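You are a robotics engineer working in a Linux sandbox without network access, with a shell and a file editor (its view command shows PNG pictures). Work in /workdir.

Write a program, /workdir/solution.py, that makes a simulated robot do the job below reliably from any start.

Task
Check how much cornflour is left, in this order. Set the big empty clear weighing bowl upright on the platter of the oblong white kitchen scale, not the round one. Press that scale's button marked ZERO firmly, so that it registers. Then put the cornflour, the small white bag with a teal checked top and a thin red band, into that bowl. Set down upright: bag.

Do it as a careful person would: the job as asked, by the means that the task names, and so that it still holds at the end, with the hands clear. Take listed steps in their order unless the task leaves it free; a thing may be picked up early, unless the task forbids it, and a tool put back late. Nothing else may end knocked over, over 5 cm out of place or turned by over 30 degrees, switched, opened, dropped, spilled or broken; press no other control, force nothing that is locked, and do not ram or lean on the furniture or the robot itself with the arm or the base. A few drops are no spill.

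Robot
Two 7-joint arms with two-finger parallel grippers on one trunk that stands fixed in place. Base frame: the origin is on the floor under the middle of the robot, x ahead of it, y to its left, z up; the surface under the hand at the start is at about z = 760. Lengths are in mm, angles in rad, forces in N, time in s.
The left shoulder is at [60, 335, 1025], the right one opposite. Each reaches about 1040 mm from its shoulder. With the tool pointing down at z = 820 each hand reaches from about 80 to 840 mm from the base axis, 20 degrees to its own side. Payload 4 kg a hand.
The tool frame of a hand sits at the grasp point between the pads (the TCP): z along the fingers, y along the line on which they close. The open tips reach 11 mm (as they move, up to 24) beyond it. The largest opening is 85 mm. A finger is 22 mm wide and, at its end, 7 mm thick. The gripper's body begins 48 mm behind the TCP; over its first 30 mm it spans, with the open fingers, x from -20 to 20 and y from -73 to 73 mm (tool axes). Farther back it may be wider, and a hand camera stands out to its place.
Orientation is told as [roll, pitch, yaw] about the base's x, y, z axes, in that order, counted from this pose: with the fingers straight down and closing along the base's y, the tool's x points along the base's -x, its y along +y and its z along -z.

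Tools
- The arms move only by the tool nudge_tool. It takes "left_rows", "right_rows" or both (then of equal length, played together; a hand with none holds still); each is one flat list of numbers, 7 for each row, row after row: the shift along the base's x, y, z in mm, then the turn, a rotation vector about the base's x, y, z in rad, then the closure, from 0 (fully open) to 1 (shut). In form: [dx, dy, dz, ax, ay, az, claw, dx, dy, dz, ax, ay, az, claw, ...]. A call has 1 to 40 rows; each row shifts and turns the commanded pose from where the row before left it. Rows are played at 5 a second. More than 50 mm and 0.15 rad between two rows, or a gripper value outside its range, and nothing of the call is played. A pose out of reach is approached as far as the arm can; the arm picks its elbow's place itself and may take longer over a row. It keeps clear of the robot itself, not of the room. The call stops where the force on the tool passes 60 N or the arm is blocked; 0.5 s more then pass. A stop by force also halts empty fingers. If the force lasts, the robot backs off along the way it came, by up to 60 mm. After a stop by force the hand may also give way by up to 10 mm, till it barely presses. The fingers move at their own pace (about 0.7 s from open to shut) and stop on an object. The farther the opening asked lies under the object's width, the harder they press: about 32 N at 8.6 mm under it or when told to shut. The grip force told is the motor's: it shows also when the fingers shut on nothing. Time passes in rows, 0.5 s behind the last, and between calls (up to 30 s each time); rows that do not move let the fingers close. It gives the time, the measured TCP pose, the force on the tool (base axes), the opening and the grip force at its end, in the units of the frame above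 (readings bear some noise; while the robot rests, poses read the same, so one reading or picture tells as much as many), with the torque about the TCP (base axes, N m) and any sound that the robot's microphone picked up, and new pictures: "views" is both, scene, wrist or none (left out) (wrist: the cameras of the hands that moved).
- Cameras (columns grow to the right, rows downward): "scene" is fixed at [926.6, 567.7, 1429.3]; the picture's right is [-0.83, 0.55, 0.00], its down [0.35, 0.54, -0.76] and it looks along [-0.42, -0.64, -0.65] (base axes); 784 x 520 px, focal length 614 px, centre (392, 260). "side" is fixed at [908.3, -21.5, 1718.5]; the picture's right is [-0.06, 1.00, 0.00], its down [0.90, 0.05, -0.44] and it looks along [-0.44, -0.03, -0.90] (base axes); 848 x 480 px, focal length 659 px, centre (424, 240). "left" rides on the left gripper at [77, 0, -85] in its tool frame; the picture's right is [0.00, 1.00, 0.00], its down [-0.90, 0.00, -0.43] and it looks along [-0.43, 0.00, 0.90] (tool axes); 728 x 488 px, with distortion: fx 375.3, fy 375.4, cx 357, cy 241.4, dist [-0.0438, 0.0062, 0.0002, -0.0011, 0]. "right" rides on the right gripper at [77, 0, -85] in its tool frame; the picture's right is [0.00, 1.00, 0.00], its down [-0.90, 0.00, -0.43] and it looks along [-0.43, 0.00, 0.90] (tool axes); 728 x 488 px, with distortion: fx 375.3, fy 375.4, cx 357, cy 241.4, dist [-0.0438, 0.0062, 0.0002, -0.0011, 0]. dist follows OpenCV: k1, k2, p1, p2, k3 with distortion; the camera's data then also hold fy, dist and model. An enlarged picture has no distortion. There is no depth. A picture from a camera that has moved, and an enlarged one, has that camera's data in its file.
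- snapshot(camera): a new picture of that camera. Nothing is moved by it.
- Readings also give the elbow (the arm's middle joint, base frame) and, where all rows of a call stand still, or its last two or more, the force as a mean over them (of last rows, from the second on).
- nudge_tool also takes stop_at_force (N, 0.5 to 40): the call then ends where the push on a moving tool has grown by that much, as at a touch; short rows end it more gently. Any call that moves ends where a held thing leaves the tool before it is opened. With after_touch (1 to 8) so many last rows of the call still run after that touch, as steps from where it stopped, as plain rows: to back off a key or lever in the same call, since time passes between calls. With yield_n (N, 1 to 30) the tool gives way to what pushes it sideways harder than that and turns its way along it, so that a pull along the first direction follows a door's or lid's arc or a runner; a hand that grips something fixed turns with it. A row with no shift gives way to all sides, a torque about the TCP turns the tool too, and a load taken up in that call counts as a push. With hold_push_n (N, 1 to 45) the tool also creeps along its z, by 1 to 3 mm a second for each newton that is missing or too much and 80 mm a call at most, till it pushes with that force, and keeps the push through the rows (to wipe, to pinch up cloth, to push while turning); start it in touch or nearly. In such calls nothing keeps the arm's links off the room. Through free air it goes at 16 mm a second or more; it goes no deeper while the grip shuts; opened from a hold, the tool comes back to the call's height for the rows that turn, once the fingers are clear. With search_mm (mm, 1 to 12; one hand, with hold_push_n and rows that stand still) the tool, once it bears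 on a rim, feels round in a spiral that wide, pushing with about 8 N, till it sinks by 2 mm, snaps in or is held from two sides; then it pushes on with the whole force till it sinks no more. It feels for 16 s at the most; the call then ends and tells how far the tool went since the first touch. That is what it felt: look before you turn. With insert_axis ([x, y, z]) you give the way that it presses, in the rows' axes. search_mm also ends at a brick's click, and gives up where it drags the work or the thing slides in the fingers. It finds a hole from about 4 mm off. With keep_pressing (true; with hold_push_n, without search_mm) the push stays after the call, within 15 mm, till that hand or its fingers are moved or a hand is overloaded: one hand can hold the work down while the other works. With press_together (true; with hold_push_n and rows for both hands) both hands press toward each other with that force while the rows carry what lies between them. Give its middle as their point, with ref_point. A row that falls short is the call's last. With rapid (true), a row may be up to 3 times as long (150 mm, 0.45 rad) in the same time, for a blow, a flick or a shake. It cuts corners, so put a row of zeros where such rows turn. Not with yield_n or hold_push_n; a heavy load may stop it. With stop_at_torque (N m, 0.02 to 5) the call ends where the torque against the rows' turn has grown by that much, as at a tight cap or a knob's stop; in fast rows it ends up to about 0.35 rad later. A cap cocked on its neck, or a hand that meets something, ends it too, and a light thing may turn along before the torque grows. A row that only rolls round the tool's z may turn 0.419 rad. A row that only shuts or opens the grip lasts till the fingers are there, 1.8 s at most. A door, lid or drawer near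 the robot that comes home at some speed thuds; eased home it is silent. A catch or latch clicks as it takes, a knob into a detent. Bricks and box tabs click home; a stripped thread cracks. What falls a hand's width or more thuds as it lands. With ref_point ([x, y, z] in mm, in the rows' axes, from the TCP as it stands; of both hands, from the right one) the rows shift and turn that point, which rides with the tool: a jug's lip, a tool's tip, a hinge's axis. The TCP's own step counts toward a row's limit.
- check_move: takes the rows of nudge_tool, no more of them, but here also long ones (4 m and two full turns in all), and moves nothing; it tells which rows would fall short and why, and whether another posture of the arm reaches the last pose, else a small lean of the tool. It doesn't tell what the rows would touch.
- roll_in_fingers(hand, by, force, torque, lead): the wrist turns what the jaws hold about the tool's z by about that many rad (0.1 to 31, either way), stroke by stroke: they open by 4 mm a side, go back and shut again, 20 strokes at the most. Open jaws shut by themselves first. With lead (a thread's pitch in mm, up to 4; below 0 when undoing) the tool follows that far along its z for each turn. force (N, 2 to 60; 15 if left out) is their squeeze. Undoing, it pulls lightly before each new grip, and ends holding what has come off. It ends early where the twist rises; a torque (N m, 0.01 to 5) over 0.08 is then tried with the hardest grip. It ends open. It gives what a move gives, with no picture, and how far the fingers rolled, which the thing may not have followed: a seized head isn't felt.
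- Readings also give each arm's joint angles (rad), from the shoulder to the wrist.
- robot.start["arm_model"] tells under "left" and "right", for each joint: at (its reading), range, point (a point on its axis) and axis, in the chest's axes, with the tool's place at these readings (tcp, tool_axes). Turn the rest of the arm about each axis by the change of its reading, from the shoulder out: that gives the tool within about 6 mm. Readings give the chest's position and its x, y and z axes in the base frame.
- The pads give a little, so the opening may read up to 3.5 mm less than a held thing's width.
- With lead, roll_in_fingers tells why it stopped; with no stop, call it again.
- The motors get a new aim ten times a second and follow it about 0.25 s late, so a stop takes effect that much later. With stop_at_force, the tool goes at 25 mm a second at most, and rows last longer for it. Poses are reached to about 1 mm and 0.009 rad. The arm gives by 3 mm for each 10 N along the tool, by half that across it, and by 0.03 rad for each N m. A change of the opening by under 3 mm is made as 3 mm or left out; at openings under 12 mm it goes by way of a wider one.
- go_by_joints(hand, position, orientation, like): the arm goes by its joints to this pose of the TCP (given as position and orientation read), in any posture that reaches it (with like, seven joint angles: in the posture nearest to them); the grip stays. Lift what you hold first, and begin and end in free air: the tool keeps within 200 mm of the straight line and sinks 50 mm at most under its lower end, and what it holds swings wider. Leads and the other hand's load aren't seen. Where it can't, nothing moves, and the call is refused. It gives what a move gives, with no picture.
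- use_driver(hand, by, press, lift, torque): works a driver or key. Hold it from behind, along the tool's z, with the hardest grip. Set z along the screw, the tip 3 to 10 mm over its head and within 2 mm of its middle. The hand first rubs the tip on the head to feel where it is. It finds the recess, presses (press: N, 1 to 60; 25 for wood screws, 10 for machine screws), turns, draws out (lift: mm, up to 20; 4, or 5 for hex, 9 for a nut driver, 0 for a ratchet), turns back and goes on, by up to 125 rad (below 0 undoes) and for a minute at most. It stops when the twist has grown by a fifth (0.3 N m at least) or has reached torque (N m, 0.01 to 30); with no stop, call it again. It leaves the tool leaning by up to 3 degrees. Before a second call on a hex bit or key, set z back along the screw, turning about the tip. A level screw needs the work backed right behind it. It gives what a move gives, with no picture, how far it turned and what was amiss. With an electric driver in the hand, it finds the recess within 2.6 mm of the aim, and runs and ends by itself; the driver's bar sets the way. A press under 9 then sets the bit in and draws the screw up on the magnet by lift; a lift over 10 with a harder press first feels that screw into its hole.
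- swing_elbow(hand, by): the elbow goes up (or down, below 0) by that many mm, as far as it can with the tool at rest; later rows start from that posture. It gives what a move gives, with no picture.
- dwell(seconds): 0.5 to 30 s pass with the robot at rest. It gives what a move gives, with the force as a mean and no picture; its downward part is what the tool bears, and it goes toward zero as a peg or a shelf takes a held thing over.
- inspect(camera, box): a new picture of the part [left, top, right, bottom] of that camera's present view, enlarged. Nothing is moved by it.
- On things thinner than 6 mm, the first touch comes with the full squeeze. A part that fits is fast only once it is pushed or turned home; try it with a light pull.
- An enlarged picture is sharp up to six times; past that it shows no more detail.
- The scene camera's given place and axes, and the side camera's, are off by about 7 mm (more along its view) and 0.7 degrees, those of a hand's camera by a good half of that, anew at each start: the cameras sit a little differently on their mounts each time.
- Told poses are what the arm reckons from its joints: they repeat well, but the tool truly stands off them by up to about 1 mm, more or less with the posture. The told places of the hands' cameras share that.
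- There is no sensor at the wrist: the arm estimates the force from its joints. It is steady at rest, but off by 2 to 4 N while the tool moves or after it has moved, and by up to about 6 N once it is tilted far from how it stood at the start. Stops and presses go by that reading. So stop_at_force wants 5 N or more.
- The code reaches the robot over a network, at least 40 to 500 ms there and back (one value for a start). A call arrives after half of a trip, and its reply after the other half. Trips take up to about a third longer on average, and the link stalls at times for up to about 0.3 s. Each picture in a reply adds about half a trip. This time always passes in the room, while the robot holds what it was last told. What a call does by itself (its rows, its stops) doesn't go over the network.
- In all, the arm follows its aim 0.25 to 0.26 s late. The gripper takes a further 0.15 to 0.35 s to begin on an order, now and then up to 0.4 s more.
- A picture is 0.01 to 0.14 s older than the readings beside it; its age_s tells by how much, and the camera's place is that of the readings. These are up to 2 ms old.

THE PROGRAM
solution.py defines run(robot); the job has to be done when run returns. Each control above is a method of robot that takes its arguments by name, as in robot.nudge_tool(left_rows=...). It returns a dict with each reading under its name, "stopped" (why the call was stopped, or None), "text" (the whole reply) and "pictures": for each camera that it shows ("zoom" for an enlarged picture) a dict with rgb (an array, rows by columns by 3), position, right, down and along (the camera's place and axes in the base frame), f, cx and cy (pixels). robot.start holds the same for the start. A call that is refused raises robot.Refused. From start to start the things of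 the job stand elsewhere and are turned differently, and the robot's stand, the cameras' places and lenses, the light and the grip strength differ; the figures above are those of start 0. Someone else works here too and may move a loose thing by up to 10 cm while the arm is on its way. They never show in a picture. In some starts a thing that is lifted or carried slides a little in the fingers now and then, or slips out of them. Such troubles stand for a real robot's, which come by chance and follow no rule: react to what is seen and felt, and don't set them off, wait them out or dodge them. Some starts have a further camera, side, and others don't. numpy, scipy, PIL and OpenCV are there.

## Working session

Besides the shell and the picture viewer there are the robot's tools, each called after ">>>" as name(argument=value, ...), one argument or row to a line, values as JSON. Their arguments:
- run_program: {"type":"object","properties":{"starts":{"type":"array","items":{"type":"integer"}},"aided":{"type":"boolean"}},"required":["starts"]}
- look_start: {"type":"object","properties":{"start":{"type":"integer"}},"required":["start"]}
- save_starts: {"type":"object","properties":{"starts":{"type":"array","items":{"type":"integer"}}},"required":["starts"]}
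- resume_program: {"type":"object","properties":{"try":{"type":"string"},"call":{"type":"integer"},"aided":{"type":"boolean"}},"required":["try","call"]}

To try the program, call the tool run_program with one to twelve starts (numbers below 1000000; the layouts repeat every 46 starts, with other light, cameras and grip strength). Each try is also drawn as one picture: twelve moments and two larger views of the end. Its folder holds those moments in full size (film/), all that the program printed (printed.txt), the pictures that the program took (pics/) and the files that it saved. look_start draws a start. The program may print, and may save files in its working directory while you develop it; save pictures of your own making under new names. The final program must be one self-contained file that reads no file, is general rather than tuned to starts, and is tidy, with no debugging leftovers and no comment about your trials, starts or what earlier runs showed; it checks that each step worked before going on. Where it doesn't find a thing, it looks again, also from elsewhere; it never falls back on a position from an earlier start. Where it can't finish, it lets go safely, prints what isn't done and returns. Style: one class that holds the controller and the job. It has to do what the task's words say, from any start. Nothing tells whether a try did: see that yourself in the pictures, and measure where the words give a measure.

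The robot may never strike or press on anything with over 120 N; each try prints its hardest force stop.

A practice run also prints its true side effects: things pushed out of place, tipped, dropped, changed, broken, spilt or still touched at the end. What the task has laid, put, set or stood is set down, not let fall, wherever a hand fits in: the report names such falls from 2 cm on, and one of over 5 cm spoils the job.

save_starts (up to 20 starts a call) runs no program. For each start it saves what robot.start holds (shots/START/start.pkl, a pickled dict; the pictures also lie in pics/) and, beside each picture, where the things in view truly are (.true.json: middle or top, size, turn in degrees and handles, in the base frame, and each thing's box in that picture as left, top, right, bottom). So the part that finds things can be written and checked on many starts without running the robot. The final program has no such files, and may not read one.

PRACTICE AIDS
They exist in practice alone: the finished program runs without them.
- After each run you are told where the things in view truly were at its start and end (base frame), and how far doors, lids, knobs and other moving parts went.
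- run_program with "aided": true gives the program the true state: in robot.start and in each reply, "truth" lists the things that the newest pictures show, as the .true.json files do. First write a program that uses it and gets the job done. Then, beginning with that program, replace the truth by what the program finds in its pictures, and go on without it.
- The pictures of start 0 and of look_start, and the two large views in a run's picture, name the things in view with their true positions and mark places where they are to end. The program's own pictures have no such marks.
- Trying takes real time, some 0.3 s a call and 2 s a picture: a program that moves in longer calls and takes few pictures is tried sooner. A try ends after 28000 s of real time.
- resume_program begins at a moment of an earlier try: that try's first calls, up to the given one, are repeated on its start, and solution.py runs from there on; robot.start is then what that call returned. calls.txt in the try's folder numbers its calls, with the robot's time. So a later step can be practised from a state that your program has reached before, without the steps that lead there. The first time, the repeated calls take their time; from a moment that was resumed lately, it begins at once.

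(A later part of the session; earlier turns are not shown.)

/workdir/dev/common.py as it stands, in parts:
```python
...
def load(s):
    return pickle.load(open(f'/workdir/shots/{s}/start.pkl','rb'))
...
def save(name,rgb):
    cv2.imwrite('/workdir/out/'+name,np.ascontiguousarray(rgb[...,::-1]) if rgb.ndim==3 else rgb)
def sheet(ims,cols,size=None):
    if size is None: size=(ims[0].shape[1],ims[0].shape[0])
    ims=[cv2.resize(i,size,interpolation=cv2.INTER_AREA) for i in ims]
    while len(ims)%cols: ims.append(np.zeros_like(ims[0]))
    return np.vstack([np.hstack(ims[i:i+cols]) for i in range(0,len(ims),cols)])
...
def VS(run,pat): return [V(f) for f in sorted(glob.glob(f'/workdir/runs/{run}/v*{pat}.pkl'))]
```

View /workdir/out/a.png

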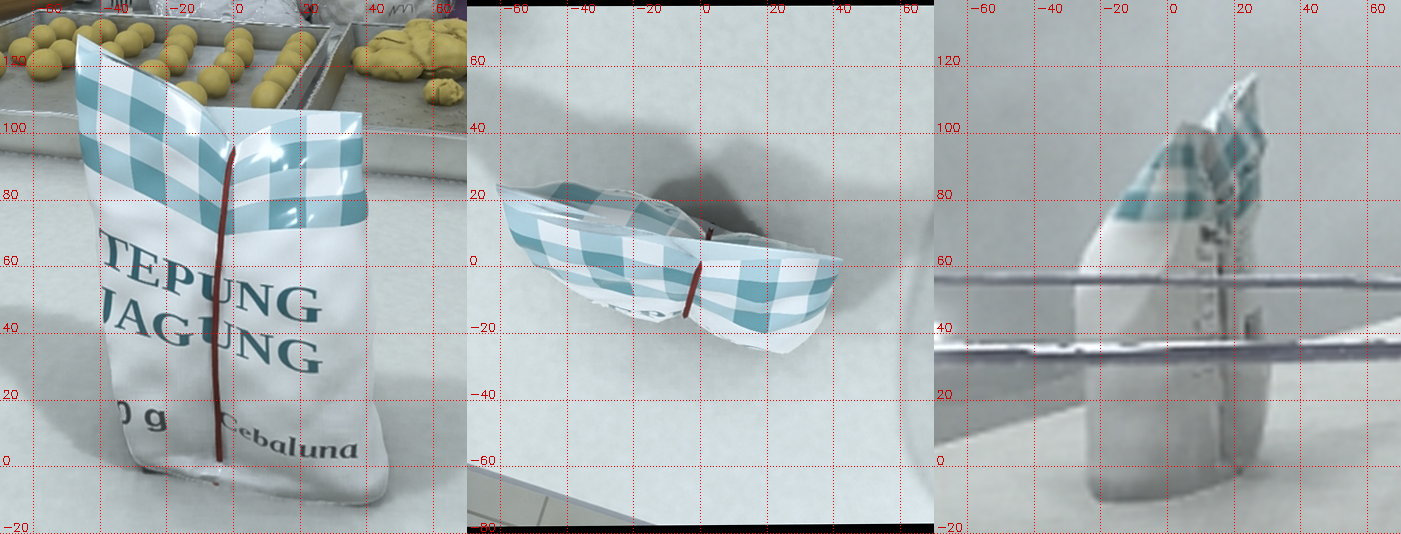

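```bash
cd /workdir; ls; ls dev; cat dev/a1.py; cat dev/common.py
```

```text
dev
out
pics
runs
shots
solution.py
start0
a1.py
base.py
base2.py
common.py
e1.py
e2.py
e3.py
e4.py
e5.py
m1.py
show.sh
import itertools, pickle
import numpy as np, cv2
from scipy.spatial.transform import Rotation as Rot
rad=np.radians
HANDS=('left','right');SIDE={'left':1,'right':-1}
TABLE=760.;PLATTER=800.;WRIST=309.5
def frame(p): return Rot.from_euler('ZXY',[p[3],p[4],-p[5]]).as_matrix()*[1,-1,-1]
def unit(a): return np.array([np.cos(a),np.sin(a),0.])
def wrap(a): return (a+np.pi)%(2*np.pi)-np.pi
def pose(xyz,h,roll=0.,pitch=0.): return np.r_[xyz,h,roll,pitch].astype(float)
def back(p,d): return np.r_[p[:3]-d*frame(p)[:,2],p[3:]]
def up(p,d): return p+[0,0,d,0,0,0]
def turned(v,a): return Rot.from_rotvec([0,0,a]).apply(v)
HAND_POINTS=np.array([(x*sx,y*sy,z) for x,y,z in((11,35,20),(20,60,-20),(20,73,-55),(38,20,-80),(56,25,-80),(40,40,-130)) for sx in(1,-1) for sy in(1,-1)]+[(70,0,-80),(96,0,-100)],float)
class Job:
    def __init__(s,robot):
        s.robot=robot;s.state=robot.start;s.claw={h:0. for h in HANDS};s.n=0
        s.shoulder={h:np.array([60,335*SIDE[h],1025.]) for h in HANDS}
        s.at={};s.take_truth(robot.start)
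    def log(s,*a): print('%.0f'%s.state['time'],*a,file=open('log.txt','a'))
    def take_truth(s,r):
        for t in r['truth']:
            n={'weighing bowl':'bowl','cornflour bag':'bag','scale platter':'plat','scale zero button':'zero'}.get(t['name'])
            if n in('bowl','bag'):
                if 'yaw' in t: s.at[n]=np.r_[t['centre'][:2],t['foot_top_z'][0],rad(t['yaw'])]
                else:
                    c=np.array(t['corners']);e=c[:,:2]-c[:,:2].mean(0);v=np.linalg.svd(e)[2][0]
                    s.at[n]=np.r_[t['centre'][:2],c[:,2].min(),np.arctan2(v[1],v[0])]
                s.raw=dict(getattr(s,'raw',{}),**{n:{k:v for k,v in t.items() if k in('centre','yaw','tilt','top_z','foot_top_z')}})
            if n=='plat':s.plat=np.array(t['top'])
            if n=='zero':s.zero=np.array(t['handles'][0])
    def look(s,cam,tag=''):
        r=s.robot.snapshot(camera=cam);p=r['pictures'][cam];s.take_truth(r)
        s.n+=1;pickle.dump(dict(p,truth=r['truth'],cam=cam,rgb=cv2.imencode('.png',p['rgb'])[1],state={k:v for k,v in s.state.items() if k not in('pictures','text','truth','arm_model')}),open('v%02d_%s.pkl'%(s.n,tag),'wb'))
    def tool(s,h):
        p=np.array(s.state[h+'_position']);R=Rot.from_euler('xyz',s.state[h+'_orientation']).as_matrix()*[-1,1,-1]
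        a,r,t=Rot.from_matrix(R*[1,-1,-1]).as_euler('ZXY')
        w=p-WRIST*R[:,2]-s.shoulder[h];g=np.arctan2(w[1],w[0])-SIDE[h]*s.state[h+'_joint angles'][6]
        return np.r_[p,g+wrap(a-g),r,-t]
    def wrist(s,h,p): return p[:3]-WRIST*frame(p)[:,2]-s.shoulder[h]
    def unwound(s,h,p):
        w=s.wrist(h,p);az=np.arctan2(w[1],w[0]);q=p.copy();q[3]=az+wrap(p[3]-az);return q
    def strain(s,h,*ps):
        c=0
        for p in ps:
            w=s.wrist(h,p);r=np.linalg.norm(w);tw=abs(p[3]-np.arctan2(w[1],w[0]))
            if r>728 or r<270 or np.hypot(*w[:2])<150 or tw>2.9:return np.inf
            c=max(c,(max(0,r-660)/45)**2+(max(0,380-r)/70)**2+(max(0,tw-1.8)/.7)**2)
        return c
    def rows(s,h,ws,step,turn):
        a=s.tool(h);out=[]
        for b in ws:
            n=int(max(1,np.ceil(np.linalg.norm(b[:3]-a[:3])/step),np.ceil(np.abs(b[3:]-a[3:]).sum()/turn)))
            ps=np.linspace(a,b,n+1)
            for u,v in zip(ps,ps[1:]): out.append([*(v[:3]-u[:3]),*Rot.from_matrix(frame(v)@frame(u).T).as_rotvec(),s.claw[h]])
            a=b
        return np.array(out)
    def reaches(s,h,*ws):
        r=s.rows(h,ws,250,.7)
        try:t=s.robot.check_move(**{h+'_rows':r.ravel().tolist()})['text']
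        except s.robot.Refused as e:t=str(e)
        if 'every row is in reach' not in t:s.log('  no',len(r),t[:170])
        return 'every row is in reach' in t
    def go(s,h,*ws,step=45,turn=.14,**kw):
        r=s.rows(h,ws,step,turn)
        for i in range(0,len(r),40):
            s.state=s.robot.nudge_tool(**{h+'_rows':r[i:i+40].ravel().tolist()},**kw)
            if s.state.get('heard'):s.log('HEARD',s.state['heard'])
            if s.state['stopped']:s.log('STOP',s.state['stopped'][:70],np.round(s.tool(h)[:3]-ws[-1][:3]));return False
        e=s.tool(h)-ws[-1]
        if np.abs(e[:3]).max()>4 or np.abs(e[3:]).max()>.04:s.log('SHORT',np.round(e,2),s.state[h+'_joint angles']);return False
        return True
    def grip(s,h,c):
        s.claw[h]=c;s.state=s.robot.nudge_tool(**{h+'_rows':[0,0,0,0,0,0,c]*2});return s.state[h+'_grip_width']
    def park(s,h):
        p=s.unwound(h,pose([330,SIDE[h]*590,1060],SIDE[h]*.7))
        if np.linalg.norm(s.tool(h)[:3]-p[:3])>30:s.go(h,p)
    def other(s,h):return 'left' if h=='right' else 'right'
    def carry(s,g,src,dst,height):
        off=g[:3]-src[:3];turn=dst[3]
        way=[up(g,height-src[2])]
        for f in np.linspace(0,1,7)[1:]:
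            a=turn*min(1,f*1.2);c=src[:3]+f*(dst[:3]-src[:3]);c[2]=height
            way.append(pose(c+turned(off,a),g[3]+a,*g[4:]))
        return way+[up(way[-1],dst[2]-height)]
    def bowl_plans(s):
        b=s.at['bowl'];za=np.arctan2(*(s.zero-s.plat)[1::-1]);bag=s.at['bag']
        d=s.plat[:2]-b[:2];t=np.clip((bag[:2]-b[:2])@d/(d@d),0,1);gap=np.linalg.norm(b[:2]+t*d-bag[:2])
        height=TABLE+145 if gap<215 else PLATTER+32
        for h,k,flip,pitch in itertools.product(HANDS,range(4),(1,-1),rad([0,15,-15,30,-30])):
            side=b[3]+k*np.pi/2;r,slope=(90,rad(24.5)) if k%2 else (123,rad(32))
            g=s.unwound(h,pose(b[:3]+[0,0,65-16*np.cos(slope)]+unit(side)*(r-16*np.sin(slope)),side-flip*np.pi/2,-flip*slope,pitch))
            pts=np.vstack([p[:3]+HAND_POINTS@frame(p).T for p in(g,back(g,40))]);pts=pts[pts[:,2]<TABLE+135]
            room=np.linalg.norm(pts[:,:2]-bag[:2],axis=1).min()-55
            if room<5:continue
            for end in([za] if k%2 else[za+np.pi/2,za-np.pi/2]):
                for turn in wrap(end-side)+np.array([0,2*np.pi,-2*np.pi]):
                    if abs(turn)>4:continue
                    way=s.carry(g,b,np.r_[s.plat,turn],height)
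                    c=s.strain(h,back(g,110),g,*way,back(way[-1],90))+abs(pitch)*2+abs(turn)*.5+(0 if k%2 else 3)+max(0,45-room)/15+.1*abs(g[3]-s.tool(h)[3])
                    if np.isfinite(c):yield c,h,g,way,(k,flip,round(np.degrees(pitch)),round(np.degrees(turn)),round(height))
    def bag_plans(s):
        b=s.at['bag'];w=s.at['bowl'];dst=np.r_[w[:2],w[2]+4]
        for h,k,skew,pitch in itertools.product(HANDS,(0,1),rad([0,10,-10,20,-20,30,-30,38,-38,45,-45]),rad([0,15,25,35,42,48,-15,-25])):
            g=pose(b[:3]+[0,0,70],b[3]+k*np.pi+skew,0,pitch)
            g=back(g,14*abs(np.sin(2*pitch)));g[:3]-=frame(g)[:,1]*18*np.sin(skew)*np.sin(2*pitch)
            g=s.unwound(h,g);c0=s.strain(h,g,back(g,110))+abs(pitch)*2+(abs(skew)/.2)**2+(pitch<0)*1
            if not np.isfinite(c0):continue
            best=[]
            for end in np.arange(-np.pi,np.pi,rad(12)):
                e=s.unwound(h,pose(dst+turned(g[:3]-b[:3],end-g[3]),end,0,pitch))
                best.append((s.strain(h,e,up(e,80))+abs(np.sin(end-w[3]))+.3*abs(e[3]-g[3]),e[3]-g[3]))
            c,turn=min(best)
            if np.isfinite(c):
                way=s.carry(g,b,np.r_[dst,turn],w[2]+85)
                yield c0+c+s.strain(h,*way)*.2,h,g,way,(k,round(np.degrees(skew)),round(np.degrees(pitch)),round(np.degrees(turn)))
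    def choose(s,plans):
        plans=sorted(plans,key=lambda p:p[0])
        for c,h,g,way,info in plans[:25]:
            if not np.isfinite(c):break
            s.park(s.other(h))
            if s.reaches(h,back(g,110),g,*way):
                s.log('plan',h,round(c,1),info);return h,g,way
        s.log('NO PLAN',len(plans))
    def transfer(s,name,plans,opened,shut,release):
        for attempt in range(5):
            plan=s.choose(plans())
            if not plan:return False
            h,g,way=plan;was=s.at[name].copy();s.claw[h]=opened
            moved=lambda:np.abs(s.at[name]-was)[:2].max()>4
            s.go(h,back(g,110));s.look(h,name+'_hover')
            if moved():s.log('MOVED at hover',was,s.at[name]);continue
            s.go(h,back(g,55),step=25);s.look(h,name+'_near')
            if moved():s.log('MOVED at near',was,s.at[name]);s.go(h,back(g,110));continue
            s.go(h,g,step=20);s.look(h,name+'_at')
            if moved():s.log('MOVED at grasp',was,s.at[name])
            w=s.grip(h,shut);s.log('width',w,s.state[h+'_finger_force'])
            ok=s.go(h,way[0],step=20);s.look(h,name+'_lift');s.log('lifted',s.raw[name],s.state[h+'_grip_width'],np.round(s.tool(h)[:3]))
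            if ok:
                ok=s.go(h,*way[1:-1],step=30,turn=.12);s.look(h,name+'_over');s.look('scene',name+'_overs');s.log('over',s.raw[name],s.state[h+'_grip_width'],np.round(s.tool(h)[:3]-way[-1][:3]))
            if not ok:
                s.robot.dwell(seconds=1);s.look('scene',name+'_lost');s.look(h,name+'_lost');s.log('LOST',s.raw[name]);s.grip(h,opened);s.go(h,up(s.tool(h),60));s.look(h,name+'_lost2')
                if abs(s.at[name][2]-TABLE)>6:return False
                continue
            s.go(h,up(way[-1],20),step=15);s.go(h,up(way[-1],-6),step=3,stop_at_force=6)
            s.grip(h,release);s.go(h,back(s.tool(h),110),step=25);s.look(h,name+'_set');s.look('scene',name+'_sets');s.log('set',s.raw[name],s.plat)
            return True
    def press(s):
        h=min(HANDS,key=lambda h:np.linalg.norm(s.plat-s.shoulder[h]));s.park(s.other(h))
        za=np.arctan2(*(s.zero-s.plat)[1::-1]);k=pose(s.zero,za+np.pi,0,rad(30));k[:3]-=frame(k)@[-9,0,24.];k=s.unwound(h,k)
        s.claw[h]=0;s.go(h,up(back(k,130),20));s.look(h,'key')
        s.claw[h]=1;s.go(h,up(back(k,50),12),up(k,12),step=20)
        s.go(h,up(k,3),step=5);s.go(h,up(k,-7),up(k,-7),step=2.5);s.log('press',s.state[h+'_contact_force'])
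        s.go(h,up(k,12),up(back(k,130),20))
    def run(s):
        h=min(HANDS,key=lambda h:np.linalg.norm(s.plat-s.shoulder[h]));s.park(s.other(h))
        d=s.plat-s.shoulder[h];az=np.arctan2(d[1],d[0]);c=(s.plat+s.zero)/2
        p=pose([0,0,0],az,0,rad(30));R=frame(p);p[:3]=c-290*(R@[-.431,0,.902])-R@[77,0,-85]
        s.go(h,s.unwound(h,p));s.look(h,'scale')
        if not s.transfer('bowl',s.bowl_plans,.45,1,.6):return
        s.press()
        if not s.transfer('bag',s.bag_plans,0,.87,.1):return
        for h in HANDS:s.park(h)
def run(robot):Job(robot).run()
import pickle, json, glob, os, numpy as np, cv2
def load(s):
    return pickle.load(open(f'/workdir/shots/{s}/start.pkl','rb'))
def truth(s):
    T={}
    for f in sorted(glob.glob(f'/workdir/shots/{s}/pics/*.true.json')):
        for t in json.load(open(f))['things']:
            T.setdefault(t['name'],t)
    return T
def starts():
    return sorted(int(x) for x in os.listdir('/workdir/shots'))
def save(name,rgb):
    cv2.imwrite('/workdir/out/'+name,np.ascontiguousarray(rgb[...,::-1]) if rgb.ndim==3 else rgb)
def sheet(ims,cols,size=None):
    if size is None: size=(ims[0].shape[1],ims[0].shape[0])
    ims=[cv2.resize(i,size,interpolation=cv2.INTER_AREA) for i in ims]
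    while len(ims)%cols: ims.append(np.zeros_like(ims[0]))
    return np.vstack([np.hstack(ims[i:i+cols]) for i in range(0,len(ims),cols)])
def proj(p,X):
    X=np.asarray(X,float);d=X-p['position'];z=d@p['along'];x=d@p['right']/z;y=d@p['down']/z
    if p.get('dist') is not None:
        k1,k2,p1,p2,k3=p['dist'];r2=x*x+y*y;k=1+k1*r2+k2*r2*r2
        x,y=x*k+2*p1*x*y+p2*(r2+2*x*x),y*k+p1*(r2+2*y*y)+2*p2*x*y
    return np.stack([p['cx']+p['f']*x,p['cy']+p.get('fy',p['f'])*y],-1)
def rect(p,o,eu,ev,ur,vr,res,off=0.5):
    U,V=np.meshgrid(np.arange(ur[0],ur[1],res*np.sign(ur[1]-ur[0])),np.arange(vr[0],vr[1],res*np.sign(vr[1]-vr[0])))
    X=np.array(o)+U[...,None]*np.array(eu)+V[...,None]*np.array(ev)
    uv=(proj(p,X)-off).astype(np.float32)
    return cv2.remap(p['rgb'],uv[...,0],uv[...,1],cv2.INTER_CUBIC)
def grid(im,ur,vr,res,st=20):
    im=im.copy()
    for u in range(int(np.ceil(min(ur)/st))*st,int(max(ur)),st):
        x=int(abs(u-ur[0])/res);im[::3,min(x,im.shape[1]-1)]=(255,0,0);cv2.putText(im,str(u),(x+2,12),0,.4,(200,0,0),1)
    for v in range(int(np.ceil(min(vr)/st))*st,int(max(vr)),st):
        y=int(abs(v-vr[0])/res);im[min(y,im.shape[0]-1),::3]=(255,0,0);cv2.putText(im,str(v),(2,y-2),0,.4,(200,0,0),1)
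    return im
def PK(run,n): return pickle.load(open(glob.glob(f'/workdir/runs/{run:03d}_*/{n}.pkl')[0],'rb'))
def V(f):
    p=pickle.load(open(f,'rb'))
    if p['rgb'].ndim<3: p['rgb']=cv2.imdecode(p['rgb'],cv2.IMREAD_COLOR)
    return p
def VS(run,pat): return [V(f) for f in sorted(glob.glob(f'/workdir/runs/{run}/v*{pat}.pkl'))]
```

```bash
cd /workdir; ls runs; ls runs/010_start4; ls out | head -100; cat dev/m1.py | head -50; cat dev/base2.py
```

```text
004_start0
005_start0
006_start0
007_start0
008_start0
009_start12
009_start22
009_start30
010_start1
010_start16
010_start19
010_start2
010_start24
010_start3
010_start30
010_start34
010_start4
010_start6
calls.txt
film
film.png
log.txt
pics
printed.txt
solution.py
v01_scale.pkl
v02_bowl_hover.pkl
v03_bowl_near.pkl
v04_bowl_at.pkl
v05_bowl_lift.pkl
v06_bowl_over.pkl
v07_bowl_overs.pkl
v08_bowl_set.pkl
v09_bowl_sets.pkl
v10_key.pkl
v11_bag_hover.pkl
v12_bag_near.pkl
v13_bag_at.pkl
v14_bag_lift.pkl
v15_bag_over.pkl
v16_bag_overs.pkl
v17_bag_set.pkl
v18_bag_sets.pkl
a.png
b.png
c.png
sc0.png
sc1.png
from common import *
# triangulate hand-picked points (c.png coordinates: cell offset 100 px) of the undeformed bag
names=['bag0z','bag1z','bag2z','bag3z','bag5z','bag6z'];P=[PK(5,n) for n in names]
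def px(i,x,y): return np.array([x-(i%3)*528+100,y-(i//3)*485*1.0])
print(P[0]['rgb'].shape)
pts={'tall':[(0,77,166),(1,616,72),(2,1166,58),(3,76,572),(4,733,503),(5,1384,506)],
'short':[(0,400,237),(1,923,162),(2,1441,132),(3,331,593),(4,895,709),(5,1326,786)],
'redtop':[(0,266,240),(1,791,186),(2,1320,164),(3,255,650),(4,797,676),(5,1319,697)],
'redteal':[(0,256,280),(1,781,258),(2,1309,233),(3,270,716),(4,764,744)],
'redbot':[(1,783,349),(2,1308,399),(3,270,880)],
'tealS':[(1,914,252),(2,1441,224),(3,356,680),(4,868,794)],
'tealT':[(1,640,196),(2,1184,180),(3,107,672),(4,705,615)],
'botS':[(1,903,375),(2,1443,422),(3,368,862),(4,845,945)],
'botTf':[(1,707,351),(2,1240,403),(3,212,912)],
}
a=np.radians(-117);R=np.array([[np.cos(a),np.sin(a),0],[-np.sin(a),np.cos(a),0],[0,0,1]])
for k,L in pts.items():
    A=np.zeros((3,3));b=np.zeros(3);rs=[]
    for i,x,y in L:
        p=P[i];u=px(i,x,y);d=p['along']+p['right']*(u[0]-p['cx'])/p['f']+p['down']*(u[1]-p['cy'])/p['f'];d/=np.linalg.norm(d);M=np.eye(3)-np.outer(d,d);A+=M;b+=M@p['position'];rs.append((M,p['position']))
    X=np.linalg.solve(A,b);print(k,np.round(R@(X-[712,244,760]),1),np.round([np.linalg.norm(M@(X-o)) for M,o in rs],1))
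ims=[]
u,v=R[0],R[1]
ims.append(grid(rect(PK(5,'bag2z'),np.array([712,244,760])-v*10,u,[0,0,1],(-70,70),(140,-20),.3),(-70,70),(140,-20),.3))
ims.append(grid(rect(PK(5,'bag0z'),[712,244,850],u,v,(-70,70),(80,-80),.3),(-70,70),(80,-80),.3))
p=PK(6,'low1z');ims.append(grid(rect(PK(6,'low1'),[712,244,760],v,[0,0,1],(-70,70),(140,-20),.3),(-70,70),(140,-20),.3))
save('a.png',np.hstack(ims))
import numpy as np, cv2, pickle, json
from scipy.spatial.transform import Rotation as Rot
rad=np.radians
SH={'left':np.array([60,335,1025.]),'right':np.array([60,-335,1025.])}
def frame(p): return Rot.from_euler('ZXY',[p[3],p[4],-p[5]]).as_matrix()@np.diag([1.,-1,-1])
def unit(a): return np.array([np.cos(a),np.sin(a),0.])
def wrap(a): return (a+np.pi)%(2*np.pi)-np.pi
def P(xyz,h,roll=0,pitch=0): return np.r_[xyz,h,roll,pitch].astype(float)
def back(p,d):
    q=p.copy();q[:3]-=d*frame(p)[:,2];return q
def up(p,d):
    q=p.copy();q[2]+=d;return q
class H:
    def __init__(s,robot):
        s.r=robot;s.last=robot.start;s.claw={'left':0,'right':0}
    def pose(s,h):
        p=np.array(s.last[h+'_position']);R=Rot.from_euler('xyz',s.last[h+'_orientation']).as_matrix()@np.diag([-1.,1,-1])
        a,r,t=Rot.from_matrix(R@np.diag([1.,-1,-1])).as_euler('ZXY')
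        w=p-309.5*R[:,2]-SH[h];g=np.arctan2(w[1],w[0])+(-1 if h=='left' else 1)*s.last[h+'_joint angles'][6]
        return np.r_[p,g+wrap(a-g),r,-t]
    def rows(s,h,ws,step,ast):
        a=s.pose(h);out=[]
        for b in ws:
            n=int(max(1,np.ceil(np.linalg.norm(b[:3]-a[:3])/step),np.ceil(np.abs(b[3:]-a[3:]).sum()/ast)))
            ps=np.linspace(a,b,n+1)
            for u,v in zip(ps,ps[1:]): out.append([*(v[:3]-u[:3]),*Rot.from_matrix(frame(v)@frame(u).T).as_rotvec(),s.claw[h]])
            a=b
        return np.array(out)
    def check(s,h,*ws):
        return s.r.check_move(**{h+'_rows':s.rows(h,ws,200,.6).ravel().tolist()})['text']
    def go(s,h,*ws,claw=None,step=40,ast=.14,**kw):
        if claw is not None:s.claw[h]=claw
        r=s.rows(h,ws,step,ast)
        for i in range(0,len(r),40):
            s.last=s.r.nudge_tool(**{h+'_rows':r[i:i+40].ravel().tolist()},**kw)
            if s.last['stopped']:print('STOP',s.last['stopped']);break
        s.tell(h,ws[-1])
    def tell(s,h,w):
        e=s.pose(h)-w;L=s.last
        print(h[0],np.round(w[:3]),'err',np.round(e[:3],1),np.round(np.degrees(e[3:]),1),'F',L[h+'_contact_force'],'T',L[h+'_torque'],'w',L[h+'_grip_width'],L[h+'_finger_force'],'q',np.round(L[h+'_joint angles'],1),'t',L['time'])
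    def grip(s,h,c):
        s.claw[h]=c;s.last=s.r.nudge_tool(**{h+'_rows':[0,0,0,0,0,0,c]*2});s.tell(h,s.pose(h))
    def snap(s,c,name=None,box=None):
        r=s.r.snapshot(camera=c) if box is None else s.r.inspect(camera=c,box=[int(b) for b in box])
        p=list(r['pictures'].values())[0];p['truth']=r.get('truth')
        if name:pickle.dump(p,open(name+'.pkl','wb'))
        return p
    def zoom(s,hand,name,c,r):
        p=s.snap(hand,name);u=proj(p,c)[0];k=r*p['f']/((c-p['position'])@p['along'])
        return s.snap(hand,name+'z',[max(0,u[0]-k),max(0,u[1]-k),min(p['rgb'].shape[1],u[0]+k),min(p['rgb'].shape[0],u[1]+k)])
    def true(s,n,cam='side'):
        t=[t for t in s.snap(cam)['truth'] if t['name']==n]
        t=t[0] if t else None
        print('TRUE',{k:v for k,v in t.items() if k not in('box','size')} if t else (n,None));return t
def thing(r,n):
    return [t for t in r['truth'] if t['name']==n][0]
def proj(p,X):
    d=np.atleast_2d(X)-p['position'];z=d@p['along'];x=d@p['right']/z;y=d@p['down']/z
    if p.get('dist') is not None:
        k1,k2,p1,p2,k3=p['dist'];r2=x*x+y*y;k=1+k1*r2+k2*r2*r2
        x,y=x*k+2*p1*x*y+p2*(r2+2*x*x),y*k+p1*(r2+2*y*y)+2*p2*x*y
    return np.stack([p['cx']+p['f']*x,p['cy']+p.get('fy',p['f'])*y],1)
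```

```bash
cd /workdir/dev; python -c "
from common import *
ims=[]
for s in (0,5,11,17,22,30):
    st=load(s)
    for c in ('scene','side','left','right'):
        ims.append(st['pictures'][c]['rgb'])
save('sheetA.png',sheet(ims,4,(490,325)))
"
```

```text
(no output)
```

View /workdir/out/sheetA.png

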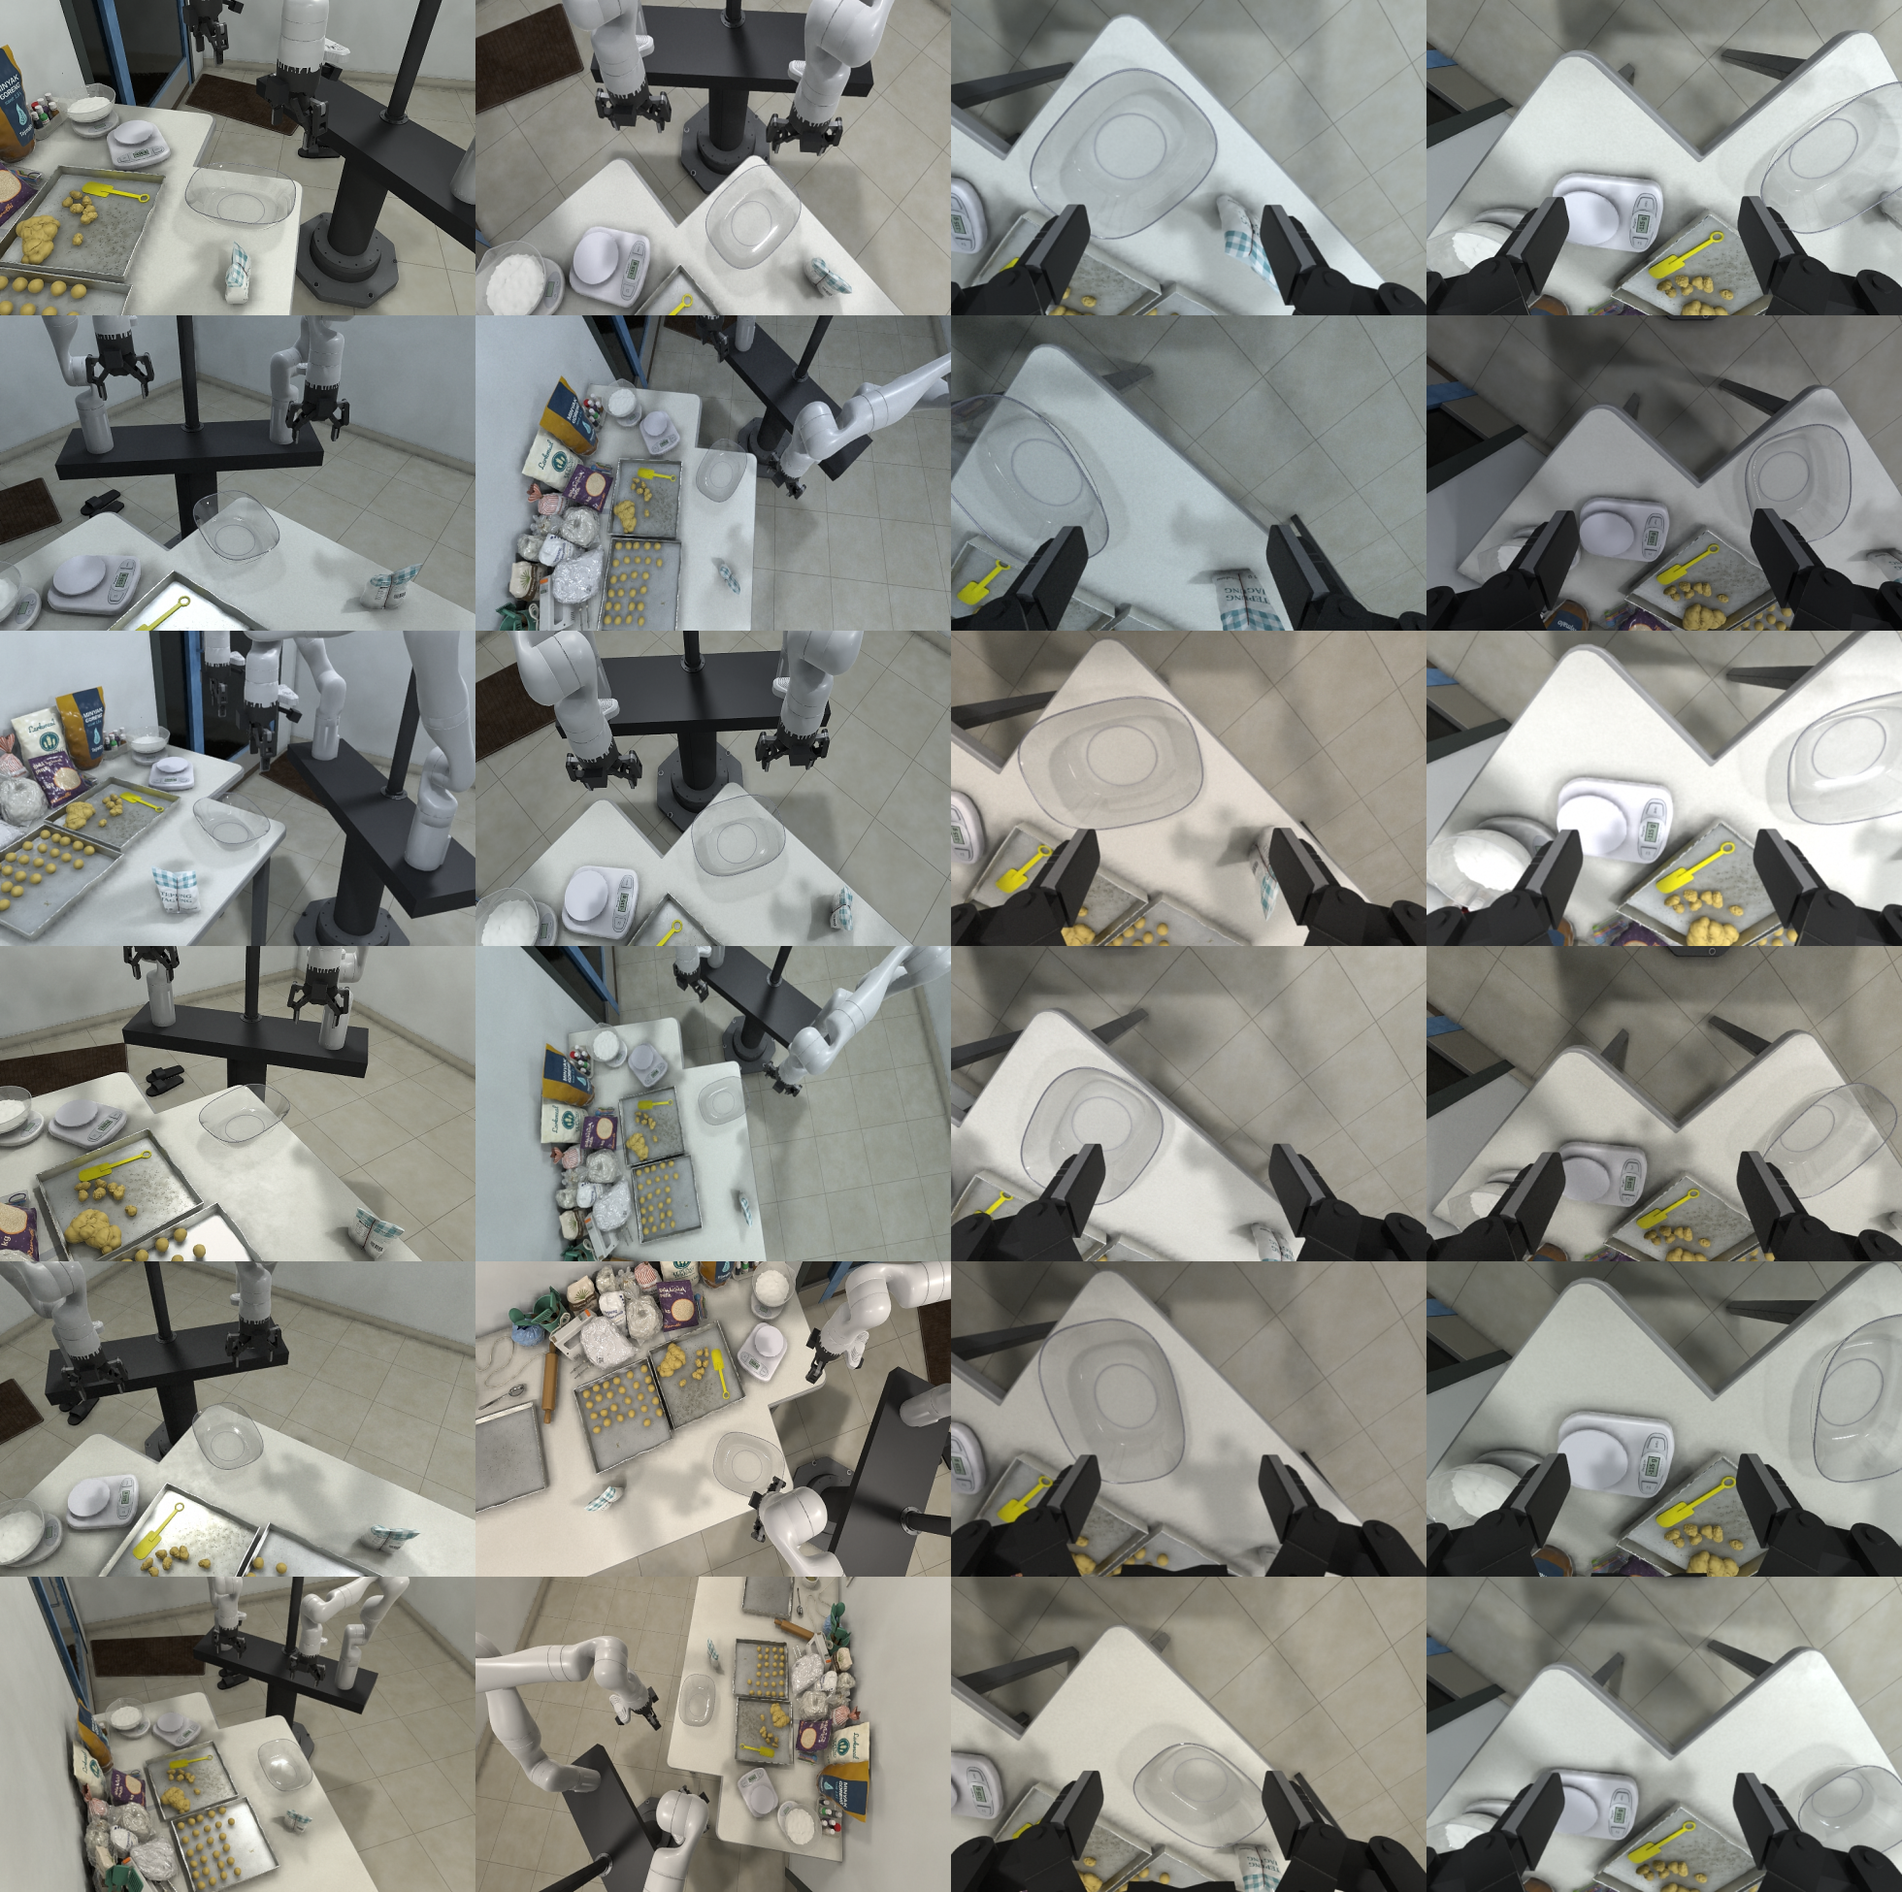

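```bash
cd /workdir/dev; python -c "
from common import *
ims=[]
for r in ('010_start4','010_start30'):
    for t in ('scale','bowl_hover','bowl_near','bowl_at','bowl_lift','bowl_over','bowl_set','key','bag_hover','bag_near','bag_at','bag_lift','bag_over','bag_set','bag_sets','bowl_sets'):
        ims.append(VS(r,t)[0]['rgb'])
save('sheetA.png',sheet(ims,4,(490,328))[:328*4])
save('sheetB.png',sheet(ims,4,(490,328))[328*4:])
"
```

```text
(no output)
```

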